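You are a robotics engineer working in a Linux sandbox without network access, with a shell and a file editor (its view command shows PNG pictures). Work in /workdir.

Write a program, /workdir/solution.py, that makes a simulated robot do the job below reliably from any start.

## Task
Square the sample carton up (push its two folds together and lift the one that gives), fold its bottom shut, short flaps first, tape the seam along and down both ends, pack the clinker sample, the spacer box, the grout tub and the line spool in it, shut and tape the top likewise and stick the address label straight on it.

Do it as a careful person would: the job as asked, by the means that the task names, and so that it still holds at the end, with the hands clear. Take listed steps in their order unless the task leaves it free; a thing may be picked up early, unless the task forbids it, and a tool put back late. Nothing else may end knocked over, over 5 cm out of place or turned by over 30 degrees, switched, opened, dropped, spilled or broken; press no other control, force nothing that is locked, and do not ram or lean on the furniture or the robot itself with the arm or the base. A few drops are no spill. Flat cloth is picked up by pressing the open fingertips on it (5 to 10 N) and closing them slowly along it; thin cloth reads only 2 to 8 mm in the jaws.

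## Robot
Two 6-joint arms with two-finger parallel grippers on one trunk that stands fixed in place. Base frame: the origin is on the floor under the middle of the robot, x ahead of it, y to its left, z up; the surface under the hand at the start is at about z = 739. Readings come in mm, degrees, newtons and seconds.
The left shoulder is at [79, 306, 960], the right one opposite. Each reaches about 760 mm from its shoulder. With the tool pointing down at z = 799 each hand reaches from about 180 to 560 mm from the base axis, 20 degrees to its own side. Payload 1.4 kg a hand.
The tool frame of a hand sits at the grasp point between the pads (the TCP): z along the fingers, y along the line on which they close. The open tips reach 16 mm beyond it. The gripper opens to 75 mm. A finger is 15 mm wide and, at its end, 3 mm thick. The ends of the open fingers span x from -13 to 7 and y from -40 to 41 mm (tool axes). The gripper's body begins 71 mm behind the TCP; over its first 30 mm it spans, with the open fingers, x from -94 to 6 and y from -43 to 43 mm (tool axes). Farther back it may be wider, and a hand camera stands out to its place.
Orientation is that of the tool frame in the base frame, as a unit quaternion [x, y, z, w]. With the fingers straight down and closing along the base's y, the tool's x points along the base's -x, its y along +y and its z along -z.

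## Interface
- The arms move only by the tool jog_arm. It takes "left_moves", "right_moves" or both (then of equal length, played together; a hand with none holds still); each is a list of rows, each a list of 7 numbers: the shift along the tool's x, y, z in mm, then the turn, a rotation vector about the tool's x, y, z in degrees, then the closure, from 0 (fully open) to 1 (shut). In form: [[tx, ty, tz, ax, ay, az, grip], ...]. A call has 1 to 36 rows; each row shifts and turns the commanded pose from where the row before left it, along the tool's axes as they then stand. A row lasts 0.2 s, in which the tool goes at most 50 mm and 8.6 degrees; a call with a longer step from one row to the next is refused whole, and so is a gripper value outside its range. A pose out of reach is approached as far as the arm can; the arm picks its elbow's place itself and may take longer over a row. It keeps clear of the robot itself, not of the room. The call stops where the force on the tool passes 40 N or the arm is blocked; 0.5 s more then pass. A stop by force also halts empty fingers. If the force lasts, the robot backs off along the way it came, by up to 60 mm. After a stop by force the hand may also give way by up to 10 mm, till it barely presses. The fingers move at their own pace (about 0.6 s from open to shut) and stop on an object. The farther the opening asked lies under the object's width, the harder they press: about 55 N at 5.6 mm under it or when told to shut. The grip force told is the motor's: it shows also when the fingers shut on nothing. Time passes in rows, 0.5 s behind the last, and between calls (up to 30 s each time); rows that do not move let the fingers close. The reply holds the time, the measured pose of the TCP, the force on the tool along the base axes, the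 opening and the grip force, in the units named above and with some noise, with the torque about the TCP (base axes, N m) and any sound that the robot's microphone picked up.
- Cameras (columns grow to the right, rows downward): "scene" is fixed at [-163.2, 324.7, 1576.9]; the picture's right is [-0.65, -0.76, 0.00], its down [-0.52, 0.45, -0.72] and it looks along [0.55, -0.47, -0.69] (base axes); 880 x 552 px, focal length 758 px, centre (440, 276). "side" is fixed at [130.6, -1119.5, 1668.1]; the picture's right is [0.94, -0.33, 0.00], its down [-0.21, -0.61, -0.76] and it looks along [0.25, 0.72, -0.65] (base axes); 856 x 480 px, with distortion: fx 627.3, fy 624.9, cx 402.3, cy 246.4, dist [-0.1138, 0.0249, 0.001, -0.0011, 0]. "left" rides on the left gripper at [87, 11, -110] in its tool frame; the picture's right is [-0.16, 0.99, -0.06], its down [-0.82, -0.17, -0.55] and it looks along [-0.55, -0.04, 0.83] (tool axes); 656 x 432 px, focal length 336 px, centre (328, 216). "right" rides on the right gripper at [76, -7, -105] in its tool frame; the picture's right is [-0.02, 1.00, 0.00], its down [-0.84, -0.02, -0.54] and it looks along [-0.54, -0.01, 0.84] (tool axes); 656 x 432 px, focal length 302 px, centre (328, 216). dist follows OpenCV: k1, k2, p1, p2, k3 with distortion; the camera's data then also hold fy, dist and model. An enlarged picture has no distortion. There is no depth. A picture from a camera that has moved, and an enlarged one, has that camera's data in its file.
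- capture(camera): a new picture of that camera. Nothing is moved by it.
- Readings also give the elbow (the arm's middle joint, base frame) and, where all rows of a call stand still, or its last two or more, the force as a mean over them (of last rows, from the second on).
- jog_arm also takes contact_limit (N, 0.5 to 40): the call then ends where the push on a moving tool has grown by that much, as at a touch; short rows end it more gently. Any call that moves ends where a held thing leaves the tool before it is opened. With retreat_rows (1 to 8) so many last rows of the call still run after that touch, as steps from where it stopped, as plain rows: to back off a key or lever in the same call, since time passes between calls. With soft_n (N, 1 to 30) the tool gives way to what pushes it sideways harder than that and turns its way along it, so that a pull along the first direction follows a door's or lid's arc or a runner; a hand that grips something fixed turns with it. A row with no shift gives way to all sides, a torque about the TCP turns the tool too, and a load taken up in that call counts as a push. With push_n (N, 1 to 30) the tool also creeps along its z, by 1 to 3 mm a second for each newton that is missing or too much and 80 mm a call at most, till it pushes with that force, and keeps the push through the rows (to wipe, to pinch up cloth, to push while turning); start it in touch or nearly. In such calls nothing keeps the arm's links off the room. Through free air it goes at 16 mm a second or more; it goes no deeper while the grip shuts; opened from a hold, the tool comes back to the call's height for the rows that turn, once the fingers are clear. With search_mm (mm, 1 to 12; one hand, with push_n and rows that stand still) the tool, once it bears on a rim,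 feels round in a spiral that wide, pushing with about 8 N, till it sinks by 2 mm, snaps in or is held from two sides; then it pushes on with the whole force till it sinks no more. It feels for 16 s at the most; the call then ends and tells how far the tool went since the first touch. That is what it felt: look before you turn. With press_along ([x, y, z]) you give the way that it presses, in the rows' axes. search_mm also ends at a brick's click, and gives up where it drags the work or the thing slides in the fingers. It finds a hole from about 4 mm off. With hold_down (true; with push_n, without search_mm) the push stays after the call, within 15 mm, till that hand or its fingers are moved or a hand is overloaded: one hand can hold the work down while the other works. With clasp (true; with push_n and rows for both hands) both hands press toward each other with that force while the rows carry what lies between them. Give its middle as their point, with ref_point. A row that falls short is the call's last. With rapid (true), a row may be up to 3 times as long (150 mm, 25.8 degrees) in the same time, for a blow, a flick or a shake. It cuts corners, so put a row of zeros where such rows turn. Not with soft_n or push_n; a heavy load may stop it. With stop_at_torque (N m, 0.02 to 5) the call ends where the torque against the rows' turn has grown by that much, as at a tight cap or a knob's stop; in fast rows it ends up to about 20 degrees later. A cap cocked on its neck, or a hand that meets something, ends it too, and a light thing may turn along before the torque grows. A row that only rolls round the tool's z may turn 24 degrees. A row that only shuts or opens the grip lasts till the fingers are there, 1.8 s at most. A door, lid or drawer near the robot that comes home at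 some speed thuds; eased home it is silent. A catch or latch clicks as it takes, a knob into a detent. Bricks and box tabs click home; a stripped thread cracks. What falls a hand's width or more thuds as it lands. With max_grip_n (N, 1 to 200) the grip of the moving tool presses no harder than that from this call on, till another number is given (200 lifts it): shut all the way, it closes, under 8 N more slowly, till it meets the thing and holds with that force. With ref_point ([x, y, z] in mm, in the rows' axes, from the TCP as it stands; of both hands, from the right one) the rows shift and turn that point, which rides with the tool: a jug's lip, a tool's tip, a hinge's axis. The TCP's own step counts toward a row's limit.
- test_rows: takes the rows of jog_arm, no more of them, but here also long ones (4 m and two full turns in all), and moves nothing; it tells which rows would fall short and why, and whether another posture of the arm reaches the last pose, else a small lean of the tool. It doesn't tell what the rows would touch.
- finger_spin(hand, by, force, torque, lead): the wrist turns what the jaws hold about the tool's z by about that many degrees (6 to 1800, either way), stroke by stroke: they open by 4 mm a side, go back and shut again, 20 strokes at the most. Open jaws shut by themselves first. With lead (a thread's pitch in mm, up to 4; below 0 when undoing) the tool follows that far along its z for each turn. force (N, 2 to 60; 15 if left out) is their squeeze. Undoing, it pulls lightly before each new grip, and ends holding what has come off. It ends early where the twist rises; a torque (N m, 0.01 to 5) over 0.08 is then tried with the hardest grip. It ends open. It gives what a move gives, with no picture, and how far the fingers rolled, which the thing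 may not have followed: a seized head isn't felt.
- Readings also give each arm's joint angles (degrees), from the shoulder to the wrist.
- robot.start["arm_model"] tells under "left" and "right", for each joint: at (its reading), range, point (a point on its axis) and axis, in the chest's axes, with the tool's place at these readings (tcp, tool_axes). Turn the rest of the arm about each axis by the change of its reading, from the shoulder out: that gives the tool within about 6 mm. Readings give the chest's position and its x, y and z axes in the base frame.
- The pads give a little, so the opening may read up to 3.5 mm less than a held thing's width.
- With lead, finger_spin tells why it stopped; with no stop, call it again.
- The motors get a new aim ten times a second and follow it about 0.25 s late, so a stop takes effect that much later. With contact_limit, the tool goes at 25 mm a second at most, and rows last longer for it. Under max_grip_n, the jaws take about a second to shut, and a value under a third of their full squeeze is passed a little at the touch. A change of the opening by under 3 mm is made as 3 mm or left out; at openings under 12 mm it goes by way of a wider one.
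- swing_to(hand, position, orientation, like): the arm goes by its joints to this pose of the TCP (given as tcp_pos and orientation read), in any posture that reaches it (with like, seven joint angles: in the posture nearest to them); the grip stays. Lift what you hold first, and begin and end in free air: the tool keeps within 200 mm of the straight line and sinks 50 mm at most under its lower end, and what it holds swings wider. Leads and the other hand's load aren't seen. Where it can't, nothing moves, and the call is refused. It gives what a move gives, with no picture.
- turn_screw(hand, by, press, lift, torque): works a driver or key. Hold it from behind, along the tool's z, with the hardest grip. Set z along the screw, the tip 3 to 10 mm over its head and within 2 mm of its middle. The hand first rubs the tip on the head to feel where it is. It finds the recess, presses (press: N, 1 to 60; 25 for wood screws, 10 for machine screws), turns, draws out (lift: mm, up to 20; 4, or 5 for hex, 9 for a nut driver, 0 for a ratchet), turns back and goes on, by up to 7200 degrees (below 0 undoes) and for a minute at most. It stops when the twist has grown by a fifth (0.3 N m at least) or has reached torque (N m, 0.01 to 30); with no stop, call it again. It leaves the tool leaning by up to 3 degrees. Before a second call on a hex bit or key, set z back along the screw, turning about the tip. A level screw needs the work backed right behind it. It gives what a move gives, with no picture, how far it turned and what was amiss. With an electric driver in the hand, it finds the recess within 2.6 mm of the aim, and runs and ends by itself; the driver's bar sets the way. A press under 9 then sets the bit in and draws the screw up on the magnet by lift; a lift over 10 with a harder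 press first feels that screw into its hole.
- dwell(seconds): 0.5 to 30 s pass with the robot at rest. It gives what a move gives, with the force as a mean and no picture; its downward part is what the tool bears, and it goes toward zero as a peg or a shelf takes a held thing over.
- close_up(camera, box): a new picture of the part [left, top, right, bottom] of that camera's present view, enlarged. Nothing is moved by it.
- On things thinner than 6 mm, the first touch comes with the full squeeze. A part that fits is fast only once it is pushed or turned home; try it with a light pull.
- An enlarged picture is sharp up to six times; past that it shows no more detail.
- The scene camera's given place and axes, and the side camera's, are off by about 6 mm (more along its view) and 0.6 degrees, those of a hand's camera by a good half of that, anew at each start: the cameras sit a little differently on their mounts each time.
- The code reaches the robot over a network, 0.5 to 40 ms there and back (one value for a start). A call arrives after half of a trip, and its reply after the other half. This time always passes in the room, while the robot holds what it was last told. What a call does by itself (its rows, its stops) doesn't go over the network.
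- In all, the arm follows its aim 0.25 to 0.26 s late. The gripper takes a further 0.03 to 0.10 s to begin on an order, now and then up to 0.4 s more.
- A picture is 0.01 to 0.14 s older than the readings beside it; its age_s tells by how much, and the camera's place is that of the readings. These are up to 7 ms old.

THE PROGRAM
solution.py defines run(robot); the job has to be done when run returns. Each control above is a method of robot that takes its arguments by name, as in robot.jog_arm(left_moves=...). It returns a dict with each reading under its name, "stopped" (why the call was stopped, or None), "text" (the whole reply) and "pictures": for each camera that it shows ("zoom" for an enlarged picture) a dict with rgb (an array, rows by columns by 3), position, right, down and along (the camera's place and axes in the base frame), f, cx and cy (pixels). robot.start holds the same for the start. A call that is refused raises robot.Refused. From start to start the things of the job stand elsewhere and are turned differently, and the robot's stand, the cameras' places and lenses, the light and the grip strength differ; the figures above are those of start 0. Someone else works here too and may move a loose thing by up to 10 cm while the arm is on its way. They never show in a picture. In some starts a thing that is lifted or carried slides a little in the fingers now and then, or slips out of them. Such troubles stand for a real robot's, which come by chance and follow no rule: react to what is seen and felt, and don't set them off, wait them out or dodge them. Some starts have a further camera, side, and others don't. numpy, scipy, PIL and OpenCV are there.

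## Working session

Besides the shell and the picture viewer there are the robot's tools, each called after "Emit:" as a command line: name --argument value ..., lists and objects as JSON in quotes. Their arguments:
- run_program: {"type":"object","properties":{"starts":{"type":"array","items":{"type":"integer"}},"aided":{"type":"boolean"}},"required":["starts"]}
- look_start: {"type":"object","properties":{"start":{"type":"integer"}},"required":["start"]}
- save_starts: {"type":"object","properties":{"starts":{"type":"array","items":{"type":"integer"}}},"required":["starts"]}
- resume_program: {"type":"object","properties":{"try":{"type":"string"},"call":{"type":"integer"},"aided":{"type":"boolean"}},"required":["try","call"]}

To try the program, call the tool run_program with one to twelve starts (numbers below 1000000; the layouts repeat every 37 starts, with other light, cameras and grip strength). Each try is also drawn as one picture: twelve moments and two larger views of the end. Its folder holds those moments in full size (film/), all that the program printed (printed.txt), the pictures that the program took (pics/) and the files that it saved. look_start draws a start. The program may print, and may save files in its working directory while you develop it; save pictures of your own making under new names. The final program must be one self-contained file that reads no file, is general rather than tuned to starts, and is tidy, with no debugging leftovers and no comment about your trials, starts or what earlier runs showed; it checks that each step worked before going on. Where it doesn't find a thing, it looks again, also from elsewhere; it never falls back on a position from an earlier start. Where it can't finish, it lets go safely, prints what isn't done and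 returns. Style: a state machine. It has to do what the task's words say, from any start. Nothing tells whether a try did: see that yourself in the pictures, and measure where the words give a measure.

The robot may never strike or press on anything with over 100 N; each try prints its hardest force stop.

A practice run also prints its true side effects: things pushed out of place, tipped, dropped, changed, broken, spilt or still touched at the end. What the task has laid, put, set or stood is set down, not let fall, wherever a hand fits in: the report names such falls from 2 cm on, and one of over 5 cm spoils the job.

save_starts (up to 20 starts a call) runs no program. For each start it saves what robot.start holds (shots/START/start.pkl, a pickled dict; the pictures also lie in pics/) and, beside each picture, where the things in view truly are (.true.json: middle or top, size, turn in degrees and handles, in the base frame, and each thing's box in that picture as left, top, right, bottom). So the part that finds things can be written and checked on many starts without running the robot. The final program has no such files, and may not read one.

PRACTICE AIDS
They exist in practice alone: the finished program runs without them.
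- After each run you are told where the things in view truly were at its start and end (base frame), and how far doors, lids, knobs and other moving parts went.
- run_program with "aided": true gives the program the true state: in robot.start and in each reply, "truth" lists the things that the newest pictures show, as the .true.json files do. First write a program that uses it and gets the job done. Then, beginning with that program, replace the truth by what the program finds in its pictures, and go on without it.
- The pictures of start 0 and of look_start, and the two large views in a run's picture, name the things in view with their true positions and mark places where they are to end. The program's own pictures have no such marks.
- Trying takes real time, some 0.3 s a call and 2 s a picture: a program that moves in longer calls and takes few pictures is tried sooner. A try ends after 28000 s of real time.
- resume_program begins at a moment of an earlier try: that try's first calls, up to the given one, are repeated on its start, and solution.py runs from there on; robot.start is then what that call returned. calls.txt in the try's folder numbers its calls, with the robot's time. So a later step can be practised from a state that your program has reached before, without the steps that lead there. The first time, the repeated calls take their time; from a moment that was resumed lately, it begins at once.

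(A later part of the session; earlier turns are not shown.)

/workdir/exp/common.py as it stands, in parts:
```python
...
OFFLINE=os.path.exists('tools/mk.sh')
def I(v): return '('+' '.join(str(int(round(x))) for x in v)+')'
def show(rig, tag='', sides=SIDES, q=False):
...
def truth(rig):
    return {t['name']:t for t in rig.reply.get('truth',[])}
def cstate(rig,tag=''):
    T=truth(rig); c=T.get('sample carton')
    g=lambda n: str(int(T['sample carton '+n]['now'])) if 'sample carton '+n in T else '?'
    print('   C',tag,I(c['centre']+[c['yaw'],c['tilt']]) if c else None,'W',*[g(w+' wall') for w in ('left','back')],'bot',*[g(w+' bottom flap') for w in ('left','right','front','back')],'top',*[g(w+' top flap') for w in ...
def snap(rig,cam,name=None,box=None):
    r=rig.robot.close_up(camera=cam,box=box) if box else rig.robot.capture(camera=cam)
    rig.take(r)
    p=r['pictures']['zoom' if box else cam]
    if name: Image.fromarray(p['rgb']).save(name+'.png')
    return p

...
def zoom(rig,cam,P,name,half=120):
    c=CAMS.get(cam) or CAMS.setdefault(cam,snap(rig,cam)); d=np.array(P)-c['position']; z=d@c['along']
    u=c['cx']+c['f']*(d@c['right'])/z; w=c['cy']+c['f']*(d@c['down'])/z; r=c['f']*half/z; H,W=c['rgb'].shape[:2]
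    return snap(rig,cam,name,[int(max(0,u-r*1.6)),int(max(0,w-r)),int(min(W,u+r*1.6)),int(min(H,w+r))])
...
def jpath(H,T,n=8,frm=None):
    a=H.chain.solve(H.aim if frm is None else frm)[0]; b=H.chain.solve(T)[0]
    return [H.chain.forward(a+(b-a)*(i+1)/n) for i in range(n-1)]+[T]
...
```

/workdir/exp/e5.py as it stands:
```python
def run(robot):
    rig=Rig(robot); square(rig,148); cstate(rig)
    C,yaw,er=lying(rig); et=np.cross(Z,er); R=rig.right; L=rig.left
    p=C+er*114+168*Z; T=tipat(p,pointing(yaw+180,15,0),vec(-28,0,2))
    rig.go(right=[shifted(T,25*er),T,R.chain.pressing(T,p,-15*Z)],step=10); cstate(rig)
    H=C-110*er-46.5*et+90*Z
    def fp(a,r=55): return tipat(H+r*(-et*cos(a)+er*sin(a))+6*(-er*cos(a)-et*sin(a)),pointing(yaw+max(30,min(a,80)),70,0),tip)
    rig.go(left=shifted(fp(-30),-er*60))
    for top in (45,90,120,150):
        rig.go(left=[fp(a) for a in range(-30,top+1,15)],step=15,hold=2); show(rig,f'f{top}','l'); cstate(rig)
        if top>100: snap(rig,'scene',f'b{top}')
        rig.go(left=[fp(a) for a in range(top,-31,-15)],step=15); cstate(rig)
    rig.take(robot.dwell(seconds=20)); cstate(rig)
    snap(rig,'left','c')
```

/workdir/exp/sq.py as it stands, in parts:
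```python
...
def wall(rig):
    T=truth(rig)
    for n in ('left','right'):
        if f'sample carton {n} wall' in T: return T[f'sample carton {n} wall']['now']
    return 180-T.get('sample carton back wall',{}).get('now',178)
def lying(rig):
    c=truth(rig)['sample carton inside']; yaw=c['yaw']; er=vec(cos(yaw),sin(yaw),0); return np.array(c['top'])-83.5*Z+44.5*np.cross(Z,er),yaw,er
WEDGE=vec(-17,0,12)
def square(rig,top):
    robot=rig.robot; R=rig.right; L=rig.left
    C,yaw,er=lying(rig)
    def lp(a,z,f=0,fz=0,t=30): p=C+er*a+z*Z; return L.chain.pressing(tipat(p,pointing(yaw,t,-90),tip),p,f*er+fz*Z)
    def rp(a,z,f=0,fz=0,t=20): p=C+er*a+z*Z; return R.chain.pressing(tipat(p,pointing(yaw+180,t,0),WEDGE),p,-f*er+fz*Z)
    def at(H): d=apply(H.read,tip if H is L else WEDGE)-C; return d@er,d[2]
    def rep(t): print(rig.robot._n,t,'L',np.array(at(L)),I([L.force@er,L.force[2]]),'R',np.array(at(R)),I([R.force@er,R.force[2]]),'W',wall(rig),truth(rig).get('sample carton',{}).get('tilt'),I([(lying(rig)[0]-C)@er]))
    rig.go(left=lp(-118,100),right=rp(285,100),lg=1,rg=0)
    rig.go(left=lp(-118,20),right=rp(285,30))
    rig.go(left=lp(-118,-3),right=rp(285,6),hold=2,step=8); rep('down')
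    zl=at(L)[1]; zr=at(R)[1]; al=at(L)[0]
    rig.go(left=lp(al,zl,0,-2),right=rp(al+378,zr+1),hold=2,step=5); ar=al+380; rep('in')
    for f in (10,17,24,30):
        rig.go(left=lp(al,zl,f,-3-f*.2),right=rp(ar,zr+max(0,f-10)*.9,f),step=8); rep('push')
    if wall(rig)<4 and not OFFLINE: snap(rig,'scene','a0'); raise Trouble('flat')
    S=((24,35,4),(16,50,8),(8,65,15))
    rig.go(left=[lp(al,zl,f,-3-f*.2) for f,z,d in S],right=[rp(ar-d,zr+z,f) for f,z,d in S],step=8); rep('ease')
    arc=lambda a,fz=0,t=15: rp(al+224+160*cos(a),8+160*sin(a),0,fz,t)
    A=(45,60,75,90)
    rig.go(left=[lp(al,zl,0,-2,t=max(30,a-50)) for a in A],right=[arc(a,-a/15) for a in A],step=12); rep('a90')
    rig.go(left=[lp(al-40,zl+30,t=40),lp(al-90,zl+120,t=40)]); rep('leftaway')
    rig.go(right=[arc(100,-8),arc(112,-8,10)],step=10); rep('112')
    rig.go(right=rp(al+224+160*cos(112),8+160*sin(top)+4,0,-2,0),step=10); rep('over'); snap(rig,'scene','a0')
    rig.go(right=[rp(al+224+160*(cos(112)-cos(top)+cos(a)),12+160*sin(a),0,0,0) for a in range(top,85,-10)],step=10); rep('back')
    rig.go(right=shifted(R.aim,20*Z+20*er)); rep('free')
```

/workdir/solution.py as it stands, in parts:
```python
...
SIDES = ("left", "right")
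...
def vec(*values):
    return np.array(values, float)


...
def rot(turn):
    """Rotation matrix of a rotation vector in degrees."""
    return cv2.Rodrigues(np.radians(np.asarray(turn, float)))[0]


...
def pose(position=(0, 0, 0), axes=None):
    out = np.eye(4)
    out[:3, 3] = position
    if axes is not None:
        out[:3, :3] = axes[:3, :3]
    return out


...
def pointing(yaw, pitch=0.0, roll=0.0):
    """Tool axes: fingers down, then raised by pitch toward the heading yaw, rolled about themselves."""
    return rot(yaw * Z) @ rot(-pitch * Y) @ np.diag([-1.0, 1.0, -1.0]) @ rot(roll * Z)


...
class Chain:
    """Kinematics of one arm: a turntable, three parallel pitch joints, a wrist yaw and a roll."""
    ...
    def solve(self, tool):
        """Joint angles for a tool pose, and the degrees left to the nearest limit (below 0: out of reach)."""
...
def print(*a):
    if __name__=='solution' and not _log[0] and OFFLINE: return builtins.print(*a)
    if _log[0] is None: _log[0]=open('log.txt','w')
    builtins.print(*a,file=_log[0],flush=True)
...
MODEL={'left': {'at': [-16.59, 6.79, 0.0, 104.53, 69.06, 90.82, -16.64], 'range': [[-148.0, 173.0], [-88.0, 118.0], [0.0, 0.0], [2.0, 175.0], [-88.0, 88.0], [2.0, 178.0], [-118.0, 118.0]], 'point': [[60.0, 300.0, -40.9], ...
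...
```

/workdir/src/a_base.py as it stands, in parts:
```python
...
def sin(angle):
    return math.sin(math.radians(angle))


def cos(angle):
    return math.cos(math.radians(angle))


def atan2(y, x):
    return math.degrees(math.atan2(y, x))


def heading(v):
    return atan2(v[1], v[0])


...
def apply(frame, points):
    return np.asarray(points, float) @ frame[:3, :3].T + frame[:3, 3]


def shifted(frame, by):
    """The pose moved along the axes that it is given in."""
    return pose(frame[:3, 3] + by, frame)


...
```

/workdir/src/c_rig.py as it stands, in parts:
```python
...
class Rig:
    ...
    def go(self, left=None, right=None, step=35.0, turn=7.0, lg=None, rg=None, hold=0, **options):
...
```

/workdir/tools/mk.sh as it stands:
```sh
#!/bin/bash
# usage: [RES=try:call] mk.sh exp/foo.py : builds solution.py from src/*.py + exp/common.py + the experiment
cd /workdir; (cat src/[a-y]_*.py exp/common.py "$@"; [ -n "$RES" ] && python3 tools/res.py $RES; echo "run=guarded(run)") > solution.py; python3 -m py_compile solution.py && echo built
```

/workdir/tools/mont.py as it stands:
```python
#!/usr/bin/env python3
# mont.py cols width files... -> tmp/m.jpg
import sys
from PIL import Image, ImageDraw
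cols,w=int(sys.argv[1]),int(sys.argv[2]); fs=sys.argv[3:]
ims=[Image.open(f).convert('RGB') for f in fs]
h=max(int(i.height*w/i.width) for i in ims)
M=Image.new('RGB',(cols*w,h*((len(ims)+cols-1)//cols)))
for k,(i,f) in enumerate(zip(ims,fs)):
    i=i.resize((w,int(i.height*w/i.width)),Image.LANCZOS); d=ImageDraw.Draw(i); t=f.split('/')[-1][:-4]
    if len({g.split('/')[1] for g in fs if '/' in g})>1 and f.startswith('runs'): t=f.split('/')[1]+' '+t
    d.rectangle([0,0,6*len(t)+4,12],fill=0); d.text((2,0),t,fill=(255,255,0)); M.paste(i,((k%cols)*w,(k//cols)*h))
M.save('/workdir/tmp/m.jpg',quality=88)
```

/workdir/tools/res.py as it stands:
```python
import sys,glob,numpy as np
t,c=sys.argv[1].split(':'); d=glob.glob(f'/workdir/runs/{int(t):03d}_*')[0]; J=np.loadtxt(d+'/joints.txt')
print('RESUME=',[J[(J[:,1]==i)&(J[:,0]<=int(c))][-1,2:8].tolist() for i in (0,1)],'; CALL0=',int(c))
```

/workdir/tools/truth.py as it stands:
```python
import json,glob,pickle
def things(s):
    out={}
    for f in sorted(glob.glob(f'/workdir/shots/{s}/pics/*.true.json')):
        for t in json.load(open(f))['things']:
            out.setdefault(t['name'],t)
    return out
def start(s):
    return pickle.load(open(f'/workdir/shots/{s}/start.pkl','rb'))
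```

```bash
cd /workdir && d=$(ls -d runs/* | tail -1); cat $d/log.txt; python3 tools/mont.py 4 420 $d/{a0,b0,a1,b1}.png
```

```text
#17 above(482 -290 794) R(495 -322 984) e(-8 2 -39) a(2 8 0) F(-1 0 -4) w22
#18 press(474 -291 755) R(493 -323 944) e(25 -3 66) a(0 -14 0) F(-1 0 10) w22
   G  c (47 -13 -6) h (-47 -1 -9) 112.0 89 [741.0, 1055.0] {}
#20 draw(478 -270 755) R(495 -299 945) e(30 -6 71) a(1 -15 -2) F(1 -2 9) w22
#21 draw(478 -213 754) R(495 -240 945) e(33 -1 77) a(4 -16 -2) F(0 -1 10) w22
#22 lift(483 -202 790) R(497 -233 980) e(-6 -2 -45) a(-1 8 0) F(0 0 -5) w22
#25 above(486 -291 795) R(478 -210 970) e(-3 -2 -36) a(0 7 0) F(0 0 -3) w22
#26 press(479 -290 760) R(474 -210 935) e(20 2 59) a(-1 -13 0) F(-1 0 9) w22
   G  c (48 -16 -7) h (-46 -3 -9) -81.0 90 [743.0, 1068.0] {}
#28 draw(479 -270 760) R(476 -187 934) e(19 -4 55) a(-1 -11 -1) F(0 -1 8) w22
#29 draw(477 -213 760) R(475 -128 933) e(15 -3 48) a(0 -9 -1) F(0 -1 7) w22
#30 lift(482 -205 791) R(475 -121 965) e(-5 -5 -35) a(-3 6 0) F(0 0 -5) w22
```

View /workdir/tmp/m.jpg

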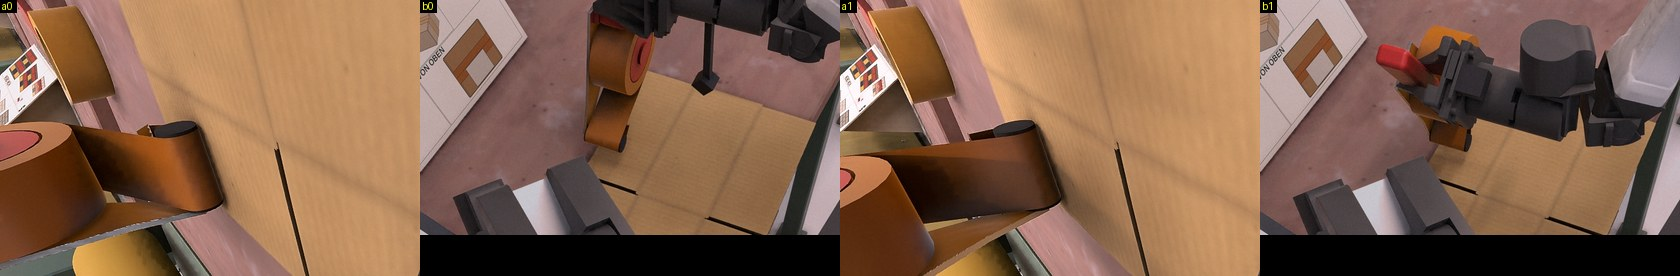

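```bash
cd /workdir
sed -i 's/pointing(yaw+180,t,0),WEDGE/pointing(yaw+160,t,0),WEDGE/; s/lg=1,rg=0/lg=1,rg=1/; s/rig.robot._n,t/rig.robot._n-1,t/' exp/sq.py; sed -i 's/pointing(yaw+180,15,0)/pointing(yaw+160,15,0)/' exp/e5.py; tools/mk.sh exp/sq.py exp/e5.py; python3 tools/dry.py 4 2>&1| tail -1 | cut -c1-200
```

```text
built
solution.Trouble: the left hand cannot reach [246.  79. 833.] [ 45.   2. 177. -62.  84.   8.] -1.8
```

```bash
cd /workdir && sed -i 's/pointing(yaw+max(30,min(a,80)),70,0)/pointing(yaw+max(40,min(a,75)),max(45,min(a*.5,65)),0)/' exp/e5.py; tools/mk.sh exp/sq.py exp/e5.py; python3 tools/dry.py 4 2>&1| tail -1 | cut -c1-200
```

```text
built
dry ok
```

Emit:
run_program --starts '[4]' --aided true

```text
start 4: the program ran to its end; ended at 90 s after 30 calls; force stops 0; side effects: none; picture: runs/021_start4/film.png
truly, at the start (base frame, mm): sample carton middle [358.0, -124.0, 737.0], turned -82.0 degrees; clinker sample middle [323.0, 127.0, 747.0], turned -91.0 degrees; sample carton inside top [314.0, -130.0, 818.0], turned -82.0 degrees; spacer box middle [471.0, 233.0, 753.0], turned 93.0 degrees; grout tub middle [590.0, 248.0, 753.0], turned -60.0 degrees; line spool middle [436.0, 146.0, 752.0], turned -93.0 degrees; address label middle [537.0, 104.0, 810.0], turned -95.0 degrees; sample carton left bottom flap middle [268.0, -107.0, 743.0], turned to 0.0 degrees (shut 90.0, open 0.0); sample carton left wall middle [354.0, -94.0, 743.0], turned to 2.0 degrees (shut 90.0, open 0.0); sample carton front bottom flap middle [268.0, -137.0, 737.0], turned to 0.0 degrees (shut 90.0, open 0.0); sample carton left top flap middle [441.0, -82.0, 743.0], turned to 0.0 degrees (shut 90.0, open 0.0); sample carton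 front top flap middle [449.0, -112.0, 737.0], turned to 0.0 degrees (shut 90.0, open 0.0); sample carton back bottom flap middle [290.0, -295.0, 746.0], turned to 0.0 degrees (shut 90.0, open 0.0); sample carton back wall middle [380.0, -283.0, 746.0], turned to 178.0 degrees (shut 90.0, open 0.0); sample carton right bottom flap middle [298.0, -325.0, 739.0], turned to -0.0 degrees (shut 90.0, open 0.0); sample carton right wall middle [385.0, -313.0, 739.0], turned to 2.0 degrees (shut 90.0, open 0.0)
truly, at the end (base frame, mm): sample carton middle [334.0, 6.0, 754.0], turned -84.0 degrees; clinker sample middle [323.0, 127.0, 747.0], turned -91.0 degrees; sample carton inside top [291.0, -12.0, 835.0], turned -84.0 degrees; spacer box middle [471.0, 233.0, 753.0], turned 93.0 degrees; grout tub middle [590.0, 248.0, 753.0], turned -60.0 degrees; line spool middle [437.0, 147.0, 752.0], turned -93.0 degrees; address label middle [537.0, 104.0, 810.0], turned -95.0 degrees; sample carton back wall middle [350.0, -150.0, 793.0], turned to 158.2 degrees (shut 90.0, open 0.0); sample carton back bottom flap middle [259.0, -159.0, 793.0], turned to 0.1 degrees (shut 90.0, open 0.0); sample carton left bottom flap middle [244.0, 27.0, 793.0], turned to 0.0 degrees (shut 90.0, open 0.0); sample carton right wall middle [353.0, -181.0, 754.0], turned to 21.8 degrees (shut 90.0, open 0.0); sample carton right bottom flap middle [266.0, -189.0, 754.0], turned to -0.0 degrees (shut 90.0, open 0.0); sample carton back top flap middle [440.0, -141.0, 793.0], turned to 0.1 degrees (shut 90.0, open 0.0); sample carton front bottom flap middle [243.0, -3.0, 754.0], turned to 0.0 degrees (shut 90.0, open 0.0); sample carton left wall middle [331.0, 36.0, 793.0], turned to 21.8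 degrees (shut 90.0, open 0.0); sample carton right top flap middle [440.0, -172.0, 754.0], turned to 0.0 degrees (shut 90.0, open 0.0)
truly, parts that move: sample carton left bottom flap turns from 90 (shut) to 0 (open) degrees: 0 at the start, 0 to 0 on the way, 0 at the end; sample carton left wall turns from 90 (shut) to 0 (open) degrees: 2 at the start, 2 to 85.7 on the way, 21.8 at the end; sample carton front bottom flap turns from 90 (shut) to 0 (open) degrees: 0 at the start, 0 to 0 on the way, 0 at the end; sample carton left top flap turns from 90 (shut) to 0 (open) degrees: 0 at the start, 0 to 0.1 on the way, 0.1 at the end; sample carton front top flap turns from 90 (shut) to 0 (open) degrees: 0 at the start, 0 to 0.8 on the way, 0.8 at the end; sample carton back bottom flap turns from 90 (shut) to 0 (open) degrees: 0 at the start, 0 to 0.1 on the way, 0.1 at the end; sample carton back wall turns from 90 (shut) to 0 (open) degrees: 178 at the start, 94.3 to 178 on the way, 158.2 at the end; sample carton right bottom flap turns from 90 (shut) to 0 (open) degrees: -0 at the start, -0 to -0 on the way, -0 at the end
```

```bash
cd /workdir && d=$(ls -d runs/* | tail -1); cat $d/log.txt; python3 tools/mont.py 4 420 $(ls $d/*.png | grep -v film)
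```

```text
3 down L [-116.6    1.8] (-2 3) R [286.6  11.7] (1 5) W 2.0 0 (0)
4 in L [-117.     1.6] (-1 3) R [266.8  11.9] (1 -1) W 2.0 0 (0)
5 push L [-114.1    2.8] (-9 4) R [254.2  12.5] (8 2) W 2.0 0 (-6)
6 push L [-112.4    3.6] (-15 6) R [251.6  15.3] (15 0) W 2.0 0 (-7)
7 push L [-110.8    4.4] (-22 8) R [248.2  23.5] (23 1) W 6.0 0 (-6)
8 push L [-109.4    5. ] (-29 8) R [244.8  30.9] (27 3) W 8.8 0 (-6)
9 ease L [-114.1    2.2] (-7 3) R [241.5  76.1] (7 0) W 21.9 1 (-7)
10 a90 L [-117.3    2. ] (2 1) R [126.8 165.3] (4 5) W 78.1 0 (-5)
11 leftaway L [-210.7  114.1] (-1 -2) R [118.7 160.8] (2 1) W 52.6 15 (-82)
12 112 L [-210.4  113.9] (-1 -1) R [ 60.6 140.1] (4 -1) W 85.7 30 (-74)
13 over L [-221.6  107.7] (-5 -1) R [ 83.6 105.8] (9 5) W 66.9 28 (-86)
15 back L [-212.9  113.4] (-1 -1) R [189.6 168.9] (0 -1) W 21.8 9 (-118)
16 free L [-212.9  113.5] (-1 -1) R [210.1 188.8] (0 -1) W 21.8 9 (-118)
   C  (334 6 754 -84 9) W 21 158 bot 0 ? 0 ? top 0 ? 0 0
   C  (334 6 754 -84 9) W 21 158 bot 0 0 0 0 top 0 ? ? 0
#19 f45 L(235 64 851) e(7 -3 0) a(-1 3 1) F(0 1 0) w0
   C  (334 6 754 -84 9) W 21 158 bot 0 0 0 0 top ? 0 ? 0
   C  (334 6 754 -84 9) W 21 158 bot 0 0 0 0 top ? 0 ? 0
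#21 f90 L(272 42 853) e(8 -2 2) a(-1 2 1) F(-1 1 0) w0
   C  (334 6 754 -84 9) W 21 158 bot 0 0 0 0 top 0 ? ? 0
   C  (334 6 754 -84 9) W 21 158 bot 0 0 0 0 top ? 0 ? 0
#23 f120 L(278 39 854) e(-11 -12 7) a(0 14 1) F(0 0 0) w0
   >> left hand out of reach, approached as far as the arm can row 15 (row 15: the arm would meet the robot's body; short by 7.0 mm and 4.0 degrees)
   C  (334 6 754 -84 9) W 21 158 bot 0 0 0 0 top 0 ? ? 0
   C  (334 6 754 -84 9) W 21 158 bot 0 0 0 0 top ? 0 ? 0
#26 f150 L(278 41 850) e(-32 -31 4) a(1 20 1) F(0 0 0) w0
   >> left hand out of reach, approached as far as the arm can row 18 (row 18: the arm would meet the robot's body; short by 14.0 mm and 5.0 degrees)
   C  (334 6 754 -84 9) W 21 158 bot 0 0 0 0 top 0 ? ? 0
   C  (334 6 754 -84 9) W 21 158 bot 0 0 0 0 top ? 0 ? 0
   C  (334 6 754 -84 9) W 21 158 bot 0 0 0 0 top ? 0 ? 0
```

View /workdir/tmp/m.jpg

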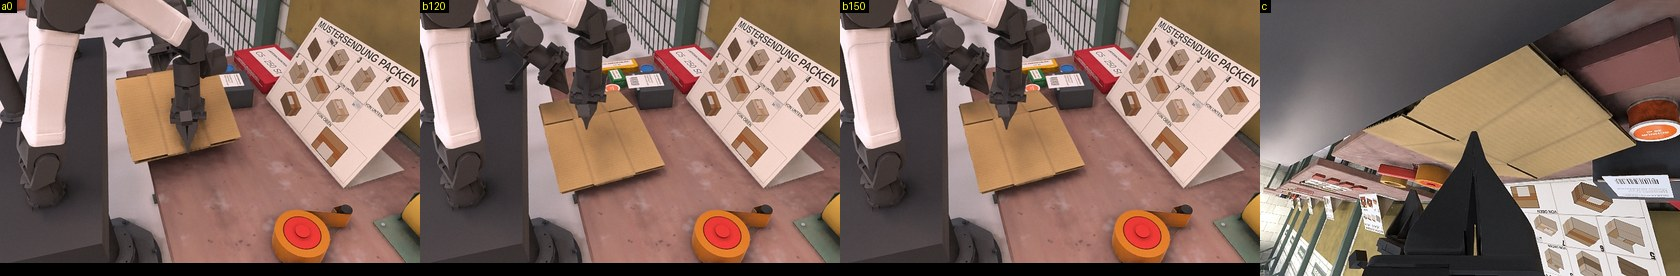

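```bash
cd /workdir
cat > tools/r2.py <<'E'
import sys; sys.path.insert(0,'/workdir'); import solution as S, numpy as np
from solution import *
from builtins import print
CH={s:Chain(MODEL[s],vec(0,0,960)) for s in SIDES}
def rng(v): return (v[0],v[-1]) if v else None
for xc in (360,420,480,540):
  for yc in (-100,-200,-300):
    o=[]
    for s,k in (('left',1),('right',-1)):
        B=pose((xc,yc,740+82),rot(-90*Y))
        o.append(rng([q for q in range(-90,60,5) if CH[s].solve(B@pose((40,110*k,105),pointing(0,q)))[1]>2]))
        B=pose((xc-40,yc,740+130))
        o.append(rng([q for q in range(-90,60,5) if CH[s].solve(B@pose((40,110*k,105),pointing(0,q)))[1]>2]))
    print(xc,yc,'L lying,standing',o[:2],'R',o[2:])
E
python3 tools/r2.py; git -C /workdir status 2>&1 | head -1; sed -n '/^def square/,/^def run/p' runs/015_start4/solution.py; cat runs/015_start4/log.txt | head -40
```

```text
360 -100 L lying,standing [(-90, -5), (5, 55)] R [(-90, -35), (-5, 55)]
360 -200 L lying,standing [(-90, 0), (25, 55)] R [(-90, -45), (-5, 55)]
360 -300 L lying,standing [(-65, -5), None] R [(-90, -30), (-5, 55)]
420 -100 L lying,standing [(-90, -5), (15, 55)] R [(-90, -30), (0, 55)]
420 -200 L lying,standing [(-90, 0), (35, 55)] R [(-90, -35), (0, 55)]
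420 -300 L lying,standing [(-55, 0), None] R [(-90, -25), (0, 55)]
480 -100 L lying,standing [(-90, -5), (25, 55)] R [(-90, -15), (10, 55)]
480 -200 L lying,standing [(-80, 0), (45, 55)] R [(-90, -25), (5, 55)]
480 -300 L lying,standing [(-45, 5), None] R [(-90, -15), (10, 55)]
540 -100 L lying,standing [(-90, -5), (40, 55)] R [(-90, -10), (20, 55)]
540 -200 L lying,standing [(-65, 5), (55, 55)] R [(-90, -15), (15, 55)]
540 -300 L lying,standing [(-35, 10), None] R [(-90, -10), (20, 55)]
bash: line 145: git: command not found
def square(rig,tops):
    robot=rig.robot; R=rig.right; L=rig.left
    C,yaw,er=lying(rig)
    def lp(a,z,f=0,fz=0,t=30): p=C+er*a+z*Z; return L.chain.pressing(tipat(p,pointing(yaw,t,-90),tip),p,f*er+fz*Z)
    def rp(a,z,f=0,fz=0,t=0): p=C+er*a+z*Z; return R.chain.pressing(tipat(p,pointing(yaw,-t,-90),tip),p,-f*er+fz*Z)
    def at(H): d=apply(H.read,tip)-C; return d@er,d[2]
    def rep(t): print(t,'L',np.array(at(L))-[0,zl],I([L.force@er,L.force[2]]),'R',np.array(at(R))-[0,zr],I([R.force@er,R.force[2]]),'W',wall(rig),truth(rig).get('sample carton',{}).get('tilt'))
    rig.go(left=lp(-118,100),right=rp(285,100),lg=1,rg=1)
    rig.go(left=lp(-118,20),right=rp(285,20))
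    rig.go(left=lp(-118,-3),right=rp(285,-3),hold=2,step=8)
    zl=at(L)[1]; zr=at(R)[1]; al=at(L)[0]
    rig.go(left=lp(al,zl,0,-2),right=rp(al+380,zr+1),hold=2,step=5); ar=al+383
    for f in (10,17,24,30):
        rig.go(left=lp(al,zl,f,-3-f*.2),right=rp(ar,zr+max(0,f-10)*.9,f),step=8); rep('push')
    rig.go(left=[lp(al,zl,f,-3-f*.2) for f in (20,10,5)],right=[rp(ar-d,zr+z,f) for f,z,d in ((20,28,2),(10,36,4),(5,45,8))],step=8); rep('ease')
    for top in tops:
        for a in [a for a in (30,45,60,75,90,100,110,120,130,140,150,160) if a<=top and a>wall(rig)-20]:
            rig.go(left=lp(al,zl,0,-2,t=min(48,max(30,a-55))),right=rp(al+226+160*cos(a)+(15*cos(a-90) if 0 else 0)+max(0,-20/math.tan(math.radians(a))),160*sin(a)-18,0,t=min(25,a/2)),step=10)
        rep(f'a{a}'); snap(rig,'scene',f'a{top}')
        rig.go(right=[rp(al+240+160*cos(b),160*sin(b)-18,t=25) for b in range(top,29,-10)],step=15); rep('back')
        rig.take(robot.dwell(seconds=5)); rep('wait')
    rig.go(left=lp(al-40,120),right=rp(290,100))
def run(robot):
push L [-115.     0.8] (-11 5) R [263.1   0.7] (10 0) W 2.0 0
push L [-114.1    2. ] (-15 4) R [260.3   1.9] (17 -1) W 2.0 0
push L [-112.2    2.7] (-23 7) R [257.2  12.8] (22 1) W 6.8 0
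push L [-110.9    3.4] (-29 8) R [253.8  21.4] (28 5) W 10.0 0
ease L [-116.4    0.6] (-4 2) R [259.9  44.4] (6 -1) W 9.0 4
a90 L [-121.3   -0.1] (-1 3) R [118.3 139.3] (2 0) W 81.8 2
back L [-121.3   -0.2] (-1 3) R [259.2  64.1] (-1 0) W 24.4 0
wait L [-121.3   -0.2] (-1 3) R [259.1  64.2] (-1 0) W 24.4 0
a110 L [-121.5   -0.4] (-2 4) R [ 69.  130.4] (2 1) W 105.1 1
back L [-121.4   -0.3] (-1 4) R [259.   64.3] (0 1) W 40.9 0
wait L [-121.4   -0.3] (-2 3) R [258.9  64.4] (-1 0) W 40.9 0
a130 L [-121.9   -0.4] (-2 0) R [ 37.5 105.9] (4 2) W 133.5 5
back L [-121.9   -0.4] (-1 2) R [259.5  64.5] (0 0) W 72.6 0
wait L [-121.9   -0.4] (-1 2) R [259.3  64.6] (-1 0) W 72.6 0
```

```bash
cd /workdir && cat > exp/e8.py <<'E'
def run(robot):
    rig=Rig(robot); R=rig.right; L=rig.left
    snap(rig,'side'); C,yaw,er=lying(rig); th=wall(rig) if not OFFLINE else 73; s=th-90
    def box(c,yaw,tilt): return pose(c,rot(yaw*Z)@rot(-tilt*Y))
    def pin(B,s,k,q,back=0): return B@pose((0,110*k,0),rot(s*Z))@pose((30,0,103),pointing(0,q))@pose((0,0,-back))
    def both(B,s,ql,qr,**k): return rig.go(left=pin(B,s,1,ql),right=pin(B,s,-1,qr),**k)
    def path(S,**k): return rig.go(left=[pin(B,s,1,ql) for B,s,ql,qr in S],right=[pin(B,s,-1,qr) for B,s,ql,qr in S],**k)
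    c0=C+er*80*cos(th)+Z*(4+80*sin(th)); y0=yaw+90; B=box(c0,y0,90); ql,qr=-25,-45
    rig.go(left=jpath(L,shifted(pin(B,s,1,ql,90),30*Z)),right=[shifted(R.aim,120*Z)]+jpath(R,pin(B,s,-1,qr,90),7,shifted(R.aim,120*Z)),lg=.3,rg=.3); show(rig,'pre')
    both(B,s,ql,qr,step=12,hold=2); show(rig,'at'); cstate(rig); snap(rig,'right','a')
    rig.go(lg=1,rg=1); show(rig,'shut'); cstate(rig)
    c1=vec(400,-110,C[2]+190)
    path([(box(c0+(c1-c0)*t,y0*(1-t),90-40*t),s*(1-t),ql,qr) for t in np.linspace(0,1,7)],step=15,hold=2); show(rig,'up'); zoom(rig,'side',c1,'b',220); cstate(rig)
    B=box(c1,0,50)
    rig.go(rg=.85); both(B,0,ql,20,turn=8); rig.go(rg=1); show(rig,'r1'); cstate(rig)
    rig.go(lg=.85); both(B,0,30,20,turn=8); rig.go(lg=1); show(rig,'r2'); cstate(rig); zoom(rig,'side',c1,'c',220)
    ql,qr=30,20; c2=vec(400,-110,C[2]+150)
    path([(box(c1+(c2-c1)*t,0,50*(1-t)),0,ql,qr) for t in np.linspace(0,1,8)],step=15,hold=2); show(rig,'hang'); cstate(rig)
    c3=c2-20*Z; both(box(c3,0,0),0,ql,qr,step=6,hold=2); show(rig,'down'); cstate(rig); zoom(rig,'side',c1,'d',220)
    rig.go(lg=0,rg=0,hold=5); show(rig,'free'); cstate(rig)
E
RES=15:42 tools/mk.sh exp/sq.py exp/e8.py; python3 tools/dry.py 15:42 2>&1| tail -3 | cut -c1-200; sed -n 38,44p runs/015_start4/calls.txt; awk '$1>=40&&$1<=43{print $1,$2,$3,$4,$5}' runs/015_start4/joints.txt
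```

```text
built
  File "/workdir/solution.py", line 239, in go
    raise Trouble(f"the {s} hand cannot reach {tool[:3, 3].round()} {joints.round()} {spare:.1f}")
solution.Trouble: the left hand cannot reach [192. -58. 887.] [ 85.  48.  68.  92. 140. 102.] -4.1
38 71.2 s jog_arm
39 76.7 s dwell
40 78.1 s jog_arm
41 78.1 s capture
40 0 28.97 44.46 126.09
40 1 -21.68 44.9 85.53
41 0 29.53 19.28 114.74
41 1 -15.53 31.8 93.75
```

```bash
cd /workdir && sed -i 's/ql,qr=-25,-45/ql,qr=-40,-45/' exp/e8.py; RES=15:42 tools/mk.sh exp/sq.py exp/e8.py; python3 tools/dry.py 15:42 2>&1| tail -3 | cut -c1-200
```

```text
built
  File "/workdir/solution.py", line 239, in go
    raise Trouble(f"the {s} hand cannot reach {tool[:3, 3].round()} {joints.round()} {spare:.1f}")
solution.Trouble: the left hand cannot reach [203. -71. 908.] [ 79.  45.  63.  89. 129.  90.] -0.8
```

```bash
cd /workdir && python3 - <<'E'
p='exp/e8.py'; s=open(p).read()
s=s.replace("pose((30,0,103),pointing(0,q))","pose((30,0,103),pointing(-s*(k>0),q))").replace("pin(B,s,1,ql,90),30*Z","pin(B,s,1,ql,70),10*Z")
open(p,'w').write(s)
E
RES=15:42 tools/mk.sh exp/sq.py exp/e8.py; python3 tools/dry.py 15:42 2>&1| tail -3 | cut -c1-200
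```

```text
built
  File "/workdir/solution.py", line 239, in go
    raise Trouble(f"the {s} hand cannot reach {tool[:3, 3].round()} {joints.round()} {spare:.1f}")
solution.Trouble: the left hand cannot reach [ 340.    0. 1014.] [45. 36. 49. 89. 97. 45.] -0.6
```

```bash
cd /workdir && sed -i 's/90-40\*t/90-30*t/; s/box(c1,0,50)/box(c1,0,60)/; s/50\*(1-t)/60*(1-t)/; s/C\[2\]+190/C[2]+175/; s/vec(400,-110/vec(420,-110/g' exp/e8.py; RES=15:42 tools/mk.sh exp/sq.py exp/e8.py; python3 tools/dry.py 15:42 2>&1| tail -3 | cut -c1-200
```

```text
built
dry ok
```

Emit:
resume_program --try "015_start4" --call 41 --aided true

```text
start 4: the program ran to its end; ended at 78 s after 1 calls; force stops 0; side effects: none; picture: runs/022_start4/film.png
truly, at the start (base frame, mm): sample carton middle [358.0, -124.0, 737.0], turned -82.0 degrees; clinker sample middle [323.0, 127.0, 747.0], turned -91.0 degrees; sample carton inside top [314.0, -130.0, 818.0], turned -82.0 degrees; spacer box middle [471.0, 233.0, 753.0], turned 93.0 degrees; grout tub middle [590.0, 248.0, 753.0], turned -60.0 degrees; line spool middle [436.0, 146.0, 752.0], turned -93.0 degrees; address label middle [537.0, 104.0, 810.0], turned -95.0 degrees; sample carton left bottom flap middle [268.0, -107.0, 743.0], turned to 0.0 degrees (shut 90.0, open 0.0); sample carton left wall middle [354.0, -94.0, 743.0], turned to 2.0 degrees (shut 90.0, open 0.0); sample carton front bottom flap middle [268.0, -137.0, 737.0], turned to 0.0 degrees (shut 90.0, open 0.0); sample carton left top flap middle [441.0, -82.0, 743.0], turned to 0.0 degrees (shut 90.0, open 0.0); sample carton front top flap middle [449.0, -112.0, 737.0], turned to 0.0 degrees (shut 90.0, open 0.0); sample carton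 back bottom flap middle [290.0, -295.0, 746.0], turned to 0.0 degrees (shut 90.0, open 0.0); sample carton back wall middle [380.0, -283.0, 746.0], turned to 178.0 degrees (shut 90.0, open 0.0); sample carton right bottom flap middle [298.0, -325.0, 739.0], turned to -0.0 degrees (shut 90.0, open 0.0); sample carton right wall middle [385.0, -313.0, 739.0], turned to 2.0 degrees (shut 90.0, open 0.0)
truly, at the end (base frame, mm): sample carton middle [355.0, -121.0, 737.0], turned -85.0 degrees; clinker sample middle [323.0, 127.0, 747.0], turned -91.0 degrees; spacer box middle [471.0, 233.0, 753.0], turned 93.0 degrees; grout tub middle [590.0, 248.0, 753.0], turned -60.0 degrees; line spool middle [436.0, 146.0, 752.0], turned -93.0 degrees; address label middle [537.0, 104.0, 810.0], turned -95.0 degrees; sample carton left wall middle [348.0, -33.0, 816.0], turned to 72.6 degrees (shut 90.0, open 0.0); sample carton left bottom flap middle [261.0, -41.0, 816.0], turned to 0.0 degrees (shut 90.0, open 0.0); sample carton left top flap middle [435.0, -27.0, 815.0], turned to 1.3 degrees (shut 90.0, open 0.0); sample carton right wall middle [367.0, -256.0, 814.0], turned to 72.6 degrees (shut 90.0, open 0.0); red tape gun middle [517.0, -490.0, 764.0], turned 43.0 degrees; sample carton right top flap middle [454.0, -249.0, 814.0], turned to -0.0 degrees (shut 90.0, open 0.0); sample carton right bottom flap middle [280.0, -264.0, 814.0], turned to -0.0 degrees (shut 90.0, open 0.0); sample carton back wall middle [359.0, -168.0, 893.0], turned to 107.4 degrees (shut 90.0, open 0.0); sample carton front bottom flap middle [264.0, -129.0, 737.0], turned to 0.4 degrees (shut 90.0, open 0.0); sample carton back bottom flap middle [268.0, -176.0, 893.0], turned to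 0.0 degrees (shut 90.0, open 0.0)
truly, parts that move: sample carton left bottom flap turns from 90 (shut) to 0 (open) degrees: 0 at the start, 0 to 0 on the way, 0 at the end; sample carton left wall turns from 90 (shut) to 0 (open) degrees: 2 at the start, 2 to 72.6 on the way, 72.6 at the end; sample carton front bottom flap turns from 90 (shut) to 0 (open) degrees: 0 at the start, 0 to 0.4 on the way, 0.4 at the end; sample carton left top flap turns from 90 (shut) to 0 (open) degrees: 0 at the start, 0 to 1.3 on the way, 1.3 at the end; sample carton front top flap turns from 90 (shut) to 0 (open) degrees: 0 at the start, 0 to 0 on the way, 0 at the end; sample carton back bottom flap turns from 90 (shut) to 0 (open) degrees: 0 at the start, 0 to 0 on the way, 0 at the end; sample carton back wall turns from 90 (shut) to 0 (open) degrees: 178 at the start, 107.4 to 178 on the way, 107.4 at the end; sample carton right bottom flap turns from 90 (shut) to 0 (open) degrees: -0 at the start, -0 to -0 on the way, -0 at the end
```

```bash
cd /workdir && cat > tools/last.sh <<'E'
#!/bin/bash
cd /workdir; d=$(ls -d runs/* | tail -1); cat $d/log.txt; f=$(ls $d/*.png | grep -v film); [ -n "$f" ] && python3 tools/mont.py ${1:-4} ${2:-420} $f
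E
chmod +x tools/last.sh; tools/last.sh
```

```text
    try: f(robot)
         ~^^^^^^^
  File "solution.py", line 359, in run
    snap(rig,'side'); C,yaw,er=lying(rig); th=wall(rig) if not OFFLINE else 73; s=th-90
                               ~~~~~^^^^^
  File "solution.py", line 330, in lying
    c=truth(rig)['sample carton inside']; yaw=c['yaw']; er=vec(cos(yaw),sin(yaw),0); return np.array(c['top'])-83.5*Z+44.5*np.cross(Z,er),yaw,er
      ~~~~~~~~~~^^^^^^^^^^^^^^^^^^^^^^^^
KeyError: 'sample carton inside'
```

View /workdir/tmp/m.jpg

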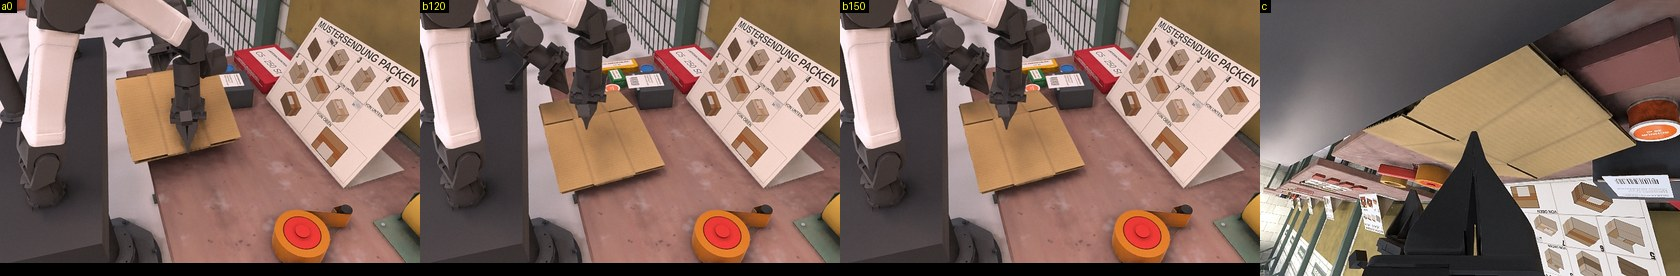

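```bash
cd /workdir && python3 - <<'E'
p='exp/common.py'; s=open(p).read()
a=s.index('def cstate'); b=s.index('def snap')
s=s[:a]+'''def oracle(T):
    """box frame (z to bottom flaps, y to left wall, x to back wall), wall angle, flap angles"""
    P={k[14:]:v for k,v in T.items() if k.startswith('sample carton ')}
    th=[P[k]['now'] if k!='back wall' else 180-P[k]['now'] for k in P if k.endswith('wall')]
    th=th[0] if th else LAST.get('th',90); LAST['th']=th
    d=vec(sin(th),-cos(th),0); n=vec(cos(th),sin(th),0)
    W={'front':(-82*X,X,Y),'back':(82*X,-X,Y),'left':(110*Y+2*n,-n,d),'right':(-110*Y-2*n,n,d)}
    W['front']=(-80*d-2*X,X,Y); W['back']=(80*d+2*X,-X,Y)
    m,w=[],[]
    if 'sample carton' in T: m+=[W['front'][0]]; w+=[T['sample carton']['centre']]
    for k,v in P.items():
        k=k.split()
        if k[0]=='inside': continue
        c,inw,_=W[k[0]]
        if k[1]=='wall': m+=[c,c+60*Z]; w+=[v['centre'],np.array(v['centre'])+60*np.array(v['axis'])]
        else:
            e=Z if k[1]=='bottom' else -Z; pv=c+e*(46.5 if k[0] in SIDES else 50.5); f=v['now']
            m+=[pv,pv+40*(e*cos(f)+inw*sin(f)),pv+60*np.cross(e,inw)]; w+=[v['pivot'],v['centre'],np.array(v['pivot'])+60*np.array(v['axis'])]
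    if len(m)<3: return None,th,{}
    m,w=np.array(m),np.array(w,float); A=Rotation.align_vectors(w-w.mean(0),m-m.mean(0))[0].as_matrix()
    return pose(w.mean(0)-A@m.mean(0),A),th,{k[:-5]:v['now'] for k,v in P.items() if k.endswith('flap')}
LAST={}
def cstate(rig,tag=''):
    B,th,F=oracle(truth(rig)); g=lambda n: str(int(round(F[n]))) if n in F else '?'
    if B is None: return print('   C unseen')
    print('   C',tag,I(B[:3,3]),'yaw',round(heading(B[:3,1])-90),'tilt',round(atan2(B[2,0],B[2,2])),round(atan2(B[2,1],1)),'W',round(th),'bot',*[g(w+' bottom') for w in ('left','right','front','back')],'top',*[g(w+' top') for w in ('left','right','front','back')])
    return B
'''+s[b:]
open(p,'w').write(s)
p='exp/sq.py'; s=open(p).read()
a=s.index('def lying'); b=s.index('WEDGE=')
s=s[:a]+'''def lying(rig):
    B,th,F=oracle(truth(rig)); yaw=heading(-B[:3,1]); return apply(B,-80*vec(sin(th),-cos(th),0)-4*X),yaw,vec(cos(yaw),sin(yaw),0)
'''+s[b:]
open(p,'w').write(s)
E
RES=15:42 tools/mk.sh exp/sq.py exp/e8.py; python3 tools/dry.py 15:42 2>&1| tail -3 | cut -c1-200
python3 -c "
import sys; sys.path.insert(0,'tools')
import truth as T, solution as S
print({tuple(T.things(k)['sample carton']['size']) for k in range(37) if 'sample carton' in T.things(k)}); print(S.oracle(T.things(4))[:2])"
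sed -i 's/\[ -n "$f" \] && python3 tools\/mont.py ${1:-4} ${2:-420} $f/rm -f tmp\/m.jpg; [ -n "$f" ] \&\& python3 tools\/mont.py ${1:-4} ${2:-420} $f/' tools/last.sh
```

```text
built
dry ok
{(220.0, 101.0, 4.0)}
(array([[  -0. ,   -0.1,   -1. ,  369.2],
       [  -0. ,    1. ,   -0.1, -203.6],
       [   1. ,    0. ,   -0. ,  741.3],
       [   0. ,    0. ,    0. ,    1. ]]), 2.0)
```

Emit:
resume_program --try "015_start4" --call 41 --aided true

```text
start 4: the program ran to its end; ended at 105 s after 19 calls; force stops 0; side effects: none; picture: runs/023_start4/film.png
truly, at the start (base frame, mm): sample carton middle [358.0, -124.0, 737.0], turned -82.0 degrees; clinker sample middle [323.0, 127.0, 747.0], turned -91.0 degrees; sample carton inside top [314.0, -130.0, 818.0], turned -82.0 degrees; spacer box middle [471.0, 233.0, 753.0], turned 93.0 degrees; grout tub middle [590.0, 248.0, 753.0], turned -60.0 degrees; line spool middle [436.0, 146.0, 752.0], turned -93.0 degrees; address label middle [537.0, 104.0, 810.0], turned -95.0 degrees; sample carton left bottom flap middle [268.0, -107.0, 743.0], turned to 0.0 degrees (shut 90.0, open 0.0); sample carton left wall middle [354.0, -94.0, 743.0], turned to 2.0 degrees (shut 90.0, open 0.0); sample carton front bottom flap middle [268.0, -137.0, 737.0], turned to 0.0 degrees (shut 90.0, open 0.0); sample carton left top flap middle [441.0, -82.0, 743.0], turned to 0.0 degrees (shut 90.0, open 0.0); sample carton front top flap middle [449.0, -112.0, 737.0], turned to 0.0 degrees (shut 90.0, open 0.0); sample carton back bottom flap middle [290.0, -295.0, 746.0], turned to 0.0 degrees (shut 90.0, open 0.0); sample carton back wall middle [380.0, -283.0, 746.0], turned to 178.0 degrees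 (shut 90.0, open 0.0); sample carton right bottom flap middle [298.0, -325.0, 739.0], turned to -0.0 degrees (shut 90.0, open 0.0); sample carton right wall middle [385.0, -313.0, 739.0], turned to 2.0 degrees (shut 90.0, open 0.0)
truly, at the end (base frame, mm): sample carton middle [354.0, -122.0, 737.0], turned -84.0 degrees; clinker sample middle [323.0, 127.0, 747.0], turned -91.0 degrees; spacer box middle [471.0, 233.0, 753.0], turned 93.0 degrees; grout tub middle [590.0, 248.0, 753.0], turned -60.0 degrees; line spool middle [436.0, 146.0, 752.0], turned -93.0 degrees; address label middle [537.0, 104.0, 810.0], turned -95.0 degrees; sample carton left top flap middle [433.0, -36.0, 812.0], turned to 1.3 degrees (shut 90.0, open 0.0); sample carton left wall middle [346.0, -43.0, 812.0], turned to 65.5 degrees (shut 90.0, open 0.0); sample carton back wall middle [360.0, -188.0, 886.0], turned to 114.5 degrees (shut 90.0, open 0.0); sample carton back top flap middle [451.0, -178.0, 887.0], turned to -1.0 degrees (shut 90.0, open 0.0); sample carton back bottom flap middle [270.0, -197.0, 886.0], turned to 0.0 degrees (shut 90.0, open 0.0); label feeder middle [563.0, 102.0, 772.0], turned -95.0 degrees; sample carton left bottom flap middle [259.0, -52.0, 812.0], turned to 0.1 degrees (shut 90.0, open 0.0); sample carton right wall middle [368.0, -266.0, 811.0], turned to 65.5 degrees (shut 90.0, open 0.0); sample carton right top flap middle [455.0, -257.0, 810.0], turned to -0.0 degrees (shut 90.0, open 0.0); sample carton front top flap middle [445.0, -112.0, 737.0], turned to 0.5 degrees (shut 90.0, open 0.0)
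truly, parts that move: sample carton left bottom flap turns from 90 (shut) to 0 (open) degrees: 0 at the start, 0 to 0.1 on the way, 0.1 at the end; sample carton left wall turns from 90 (shut) to 0 (open) degrees: 2 at the start, 2 to 72.6 on the way, 65.5 at the end; sample carton front bottom flap turns from 90 (shut) to 0 (open) degrees: 0 at the start, 0 to 0.4 on the way, 0.4 at the end; sample carton left top flap turns from 90 (shut) to 0 (open) degrees: 0 at the start, 0 to 1.3 on the way, 1.3 at the end; sample carton front top flap turns from 90 (shut) to 0 (open) degrees: 0 at the start, 0 to 0.5 on the way, 0.5 at the end; sample carton back bottom flap turns from 90 (shut) to 0 (open) degrees: 0 at the start, 0 to 0 on the way, 0 at the end; sample carton back wall turns from 90 (shut) to 0 (open) degrees: 178 at the start, 107.4 to 178 on the way, 114.5 at the end; sample carton right bottom flap turns from 90 (shut) to 0 (open) degrees: -0 at the start, -0 to -0 on the way, -0 at the end
```

```bash
cd /workdir && tools/last.sh
```

```text
#44 pre L(220 -38 876) e(28 19 -23) a(0 14 3) F(0 1 0) w52 R(222 -325 958) e(19 -29 54) a(-3 11 1) F(0 -2 1) w53
   >> right hand out of reach, approached as far as the arm can row 15 (row 15: the arm would meet the robot's body; short by 6.0 mm and 1.0 degrees)
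#45 at L(224 -40 869) e(-22 13 25) a(-1 14 3) F(0 0 1) w52 R(222 -325 959) e(-43 -53 115) a(-3 11 1) F(0 0 1) w53
   >> right hand out of reach, approached as far as the arm can row 1 (row 1: the arm would meet the robot's body; short by 12.0 mm and 0.0 degrees)
   C  (357 -155 811) yaw 6 tilt 90 0 W 66 bot 0 0 0 0 top 1 ? 0 -1
#47 shut L(223 -40 868) e(-22 13 24) a(-1 14 3) F(0 -1 0) w0 R(222 -325 959) e(-42 -54 115) a(-3 11 1) F(0 0 1) w0
   C  (357 -155 811) yaw 6 tilt 90 0 W 66 bot 0 0 0 0 top 1 ? 0 ?
#48 up L(337 16 971) e(-8 16 -16) a(0 10 4) F(-1 2 -1) w0 R(313 -274 1065) e(-33 -54 78) a(-1 7 1) F(-1 -1 -1) w0
   >> right hand out of reach, approached as far as the arm can row 17 (row 17: joint 4 at its end (1 is at the shoulder); short by 4.0 mm and 1.0 degrees)
   C  (357 -155 811) yaw 6 tilt 90 0 W 66 bot 0 0 0 0 top 1 ? ? -1
#53 r1 L(337 16 972) e(-8 16 -16) a(0 10 4) F(-1 1 -1) w0 R(313 -272 1066) e(-33 -52 79) a(0 7 1) F(0 0 0) w0
   C  (357 -155 811) yaw 6 tilt 90 0 W 66 bot 0 0 0 0 top 1 ? ? -1
#56 r2 L(338 15 972) e(-7 15 -15) a(0 10 4) F(0 1 0) w0 R(313 -272 1066) e(-33 -52 79) a(0 7 1) F(0 0 0) w0
   C  (357 -155 811) yaw 6 tilt 90 0 W 66 bot 0 0 0 0 top 1 ? ? -1
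#58 hang L(439 22 953) e(-11 22 -34) a(0 10 4) F(-2 2 -1) w0 R(416 -271 1054) e(-34 -51 66) a(-1 6 1) F(-2 0 -2) w0
   C  (357 -155 811) yaw 6 tilt 90 0 W 66 bot 0 ? ? 0 top 1 0 ? -1
#59 down L(437 22 930) e(-13 22 -38) a(0 11 4) F(2 -1 1) w0 R(414 -271 1032) e(-36 -51 65) a(-1 7 1) F(1 0 0) w0
   C  (357 -155 811) yaw 6 tilt 90 0 W 66 bot 0 ? ? 0 top 1 0 ? -1
#61 free L(436 22 931) e(-14 22 -36) a(0 10 4) F(1 -1 0) w75 R(414 -272 1032) e(-36 -52 65) a(-1 7 1) F(0 0 0) w75
   C  (357 -155 811) yaw 6 tilt 90 0 W 66 bot 0 ? ? 0 top 1 0 ? -1
```

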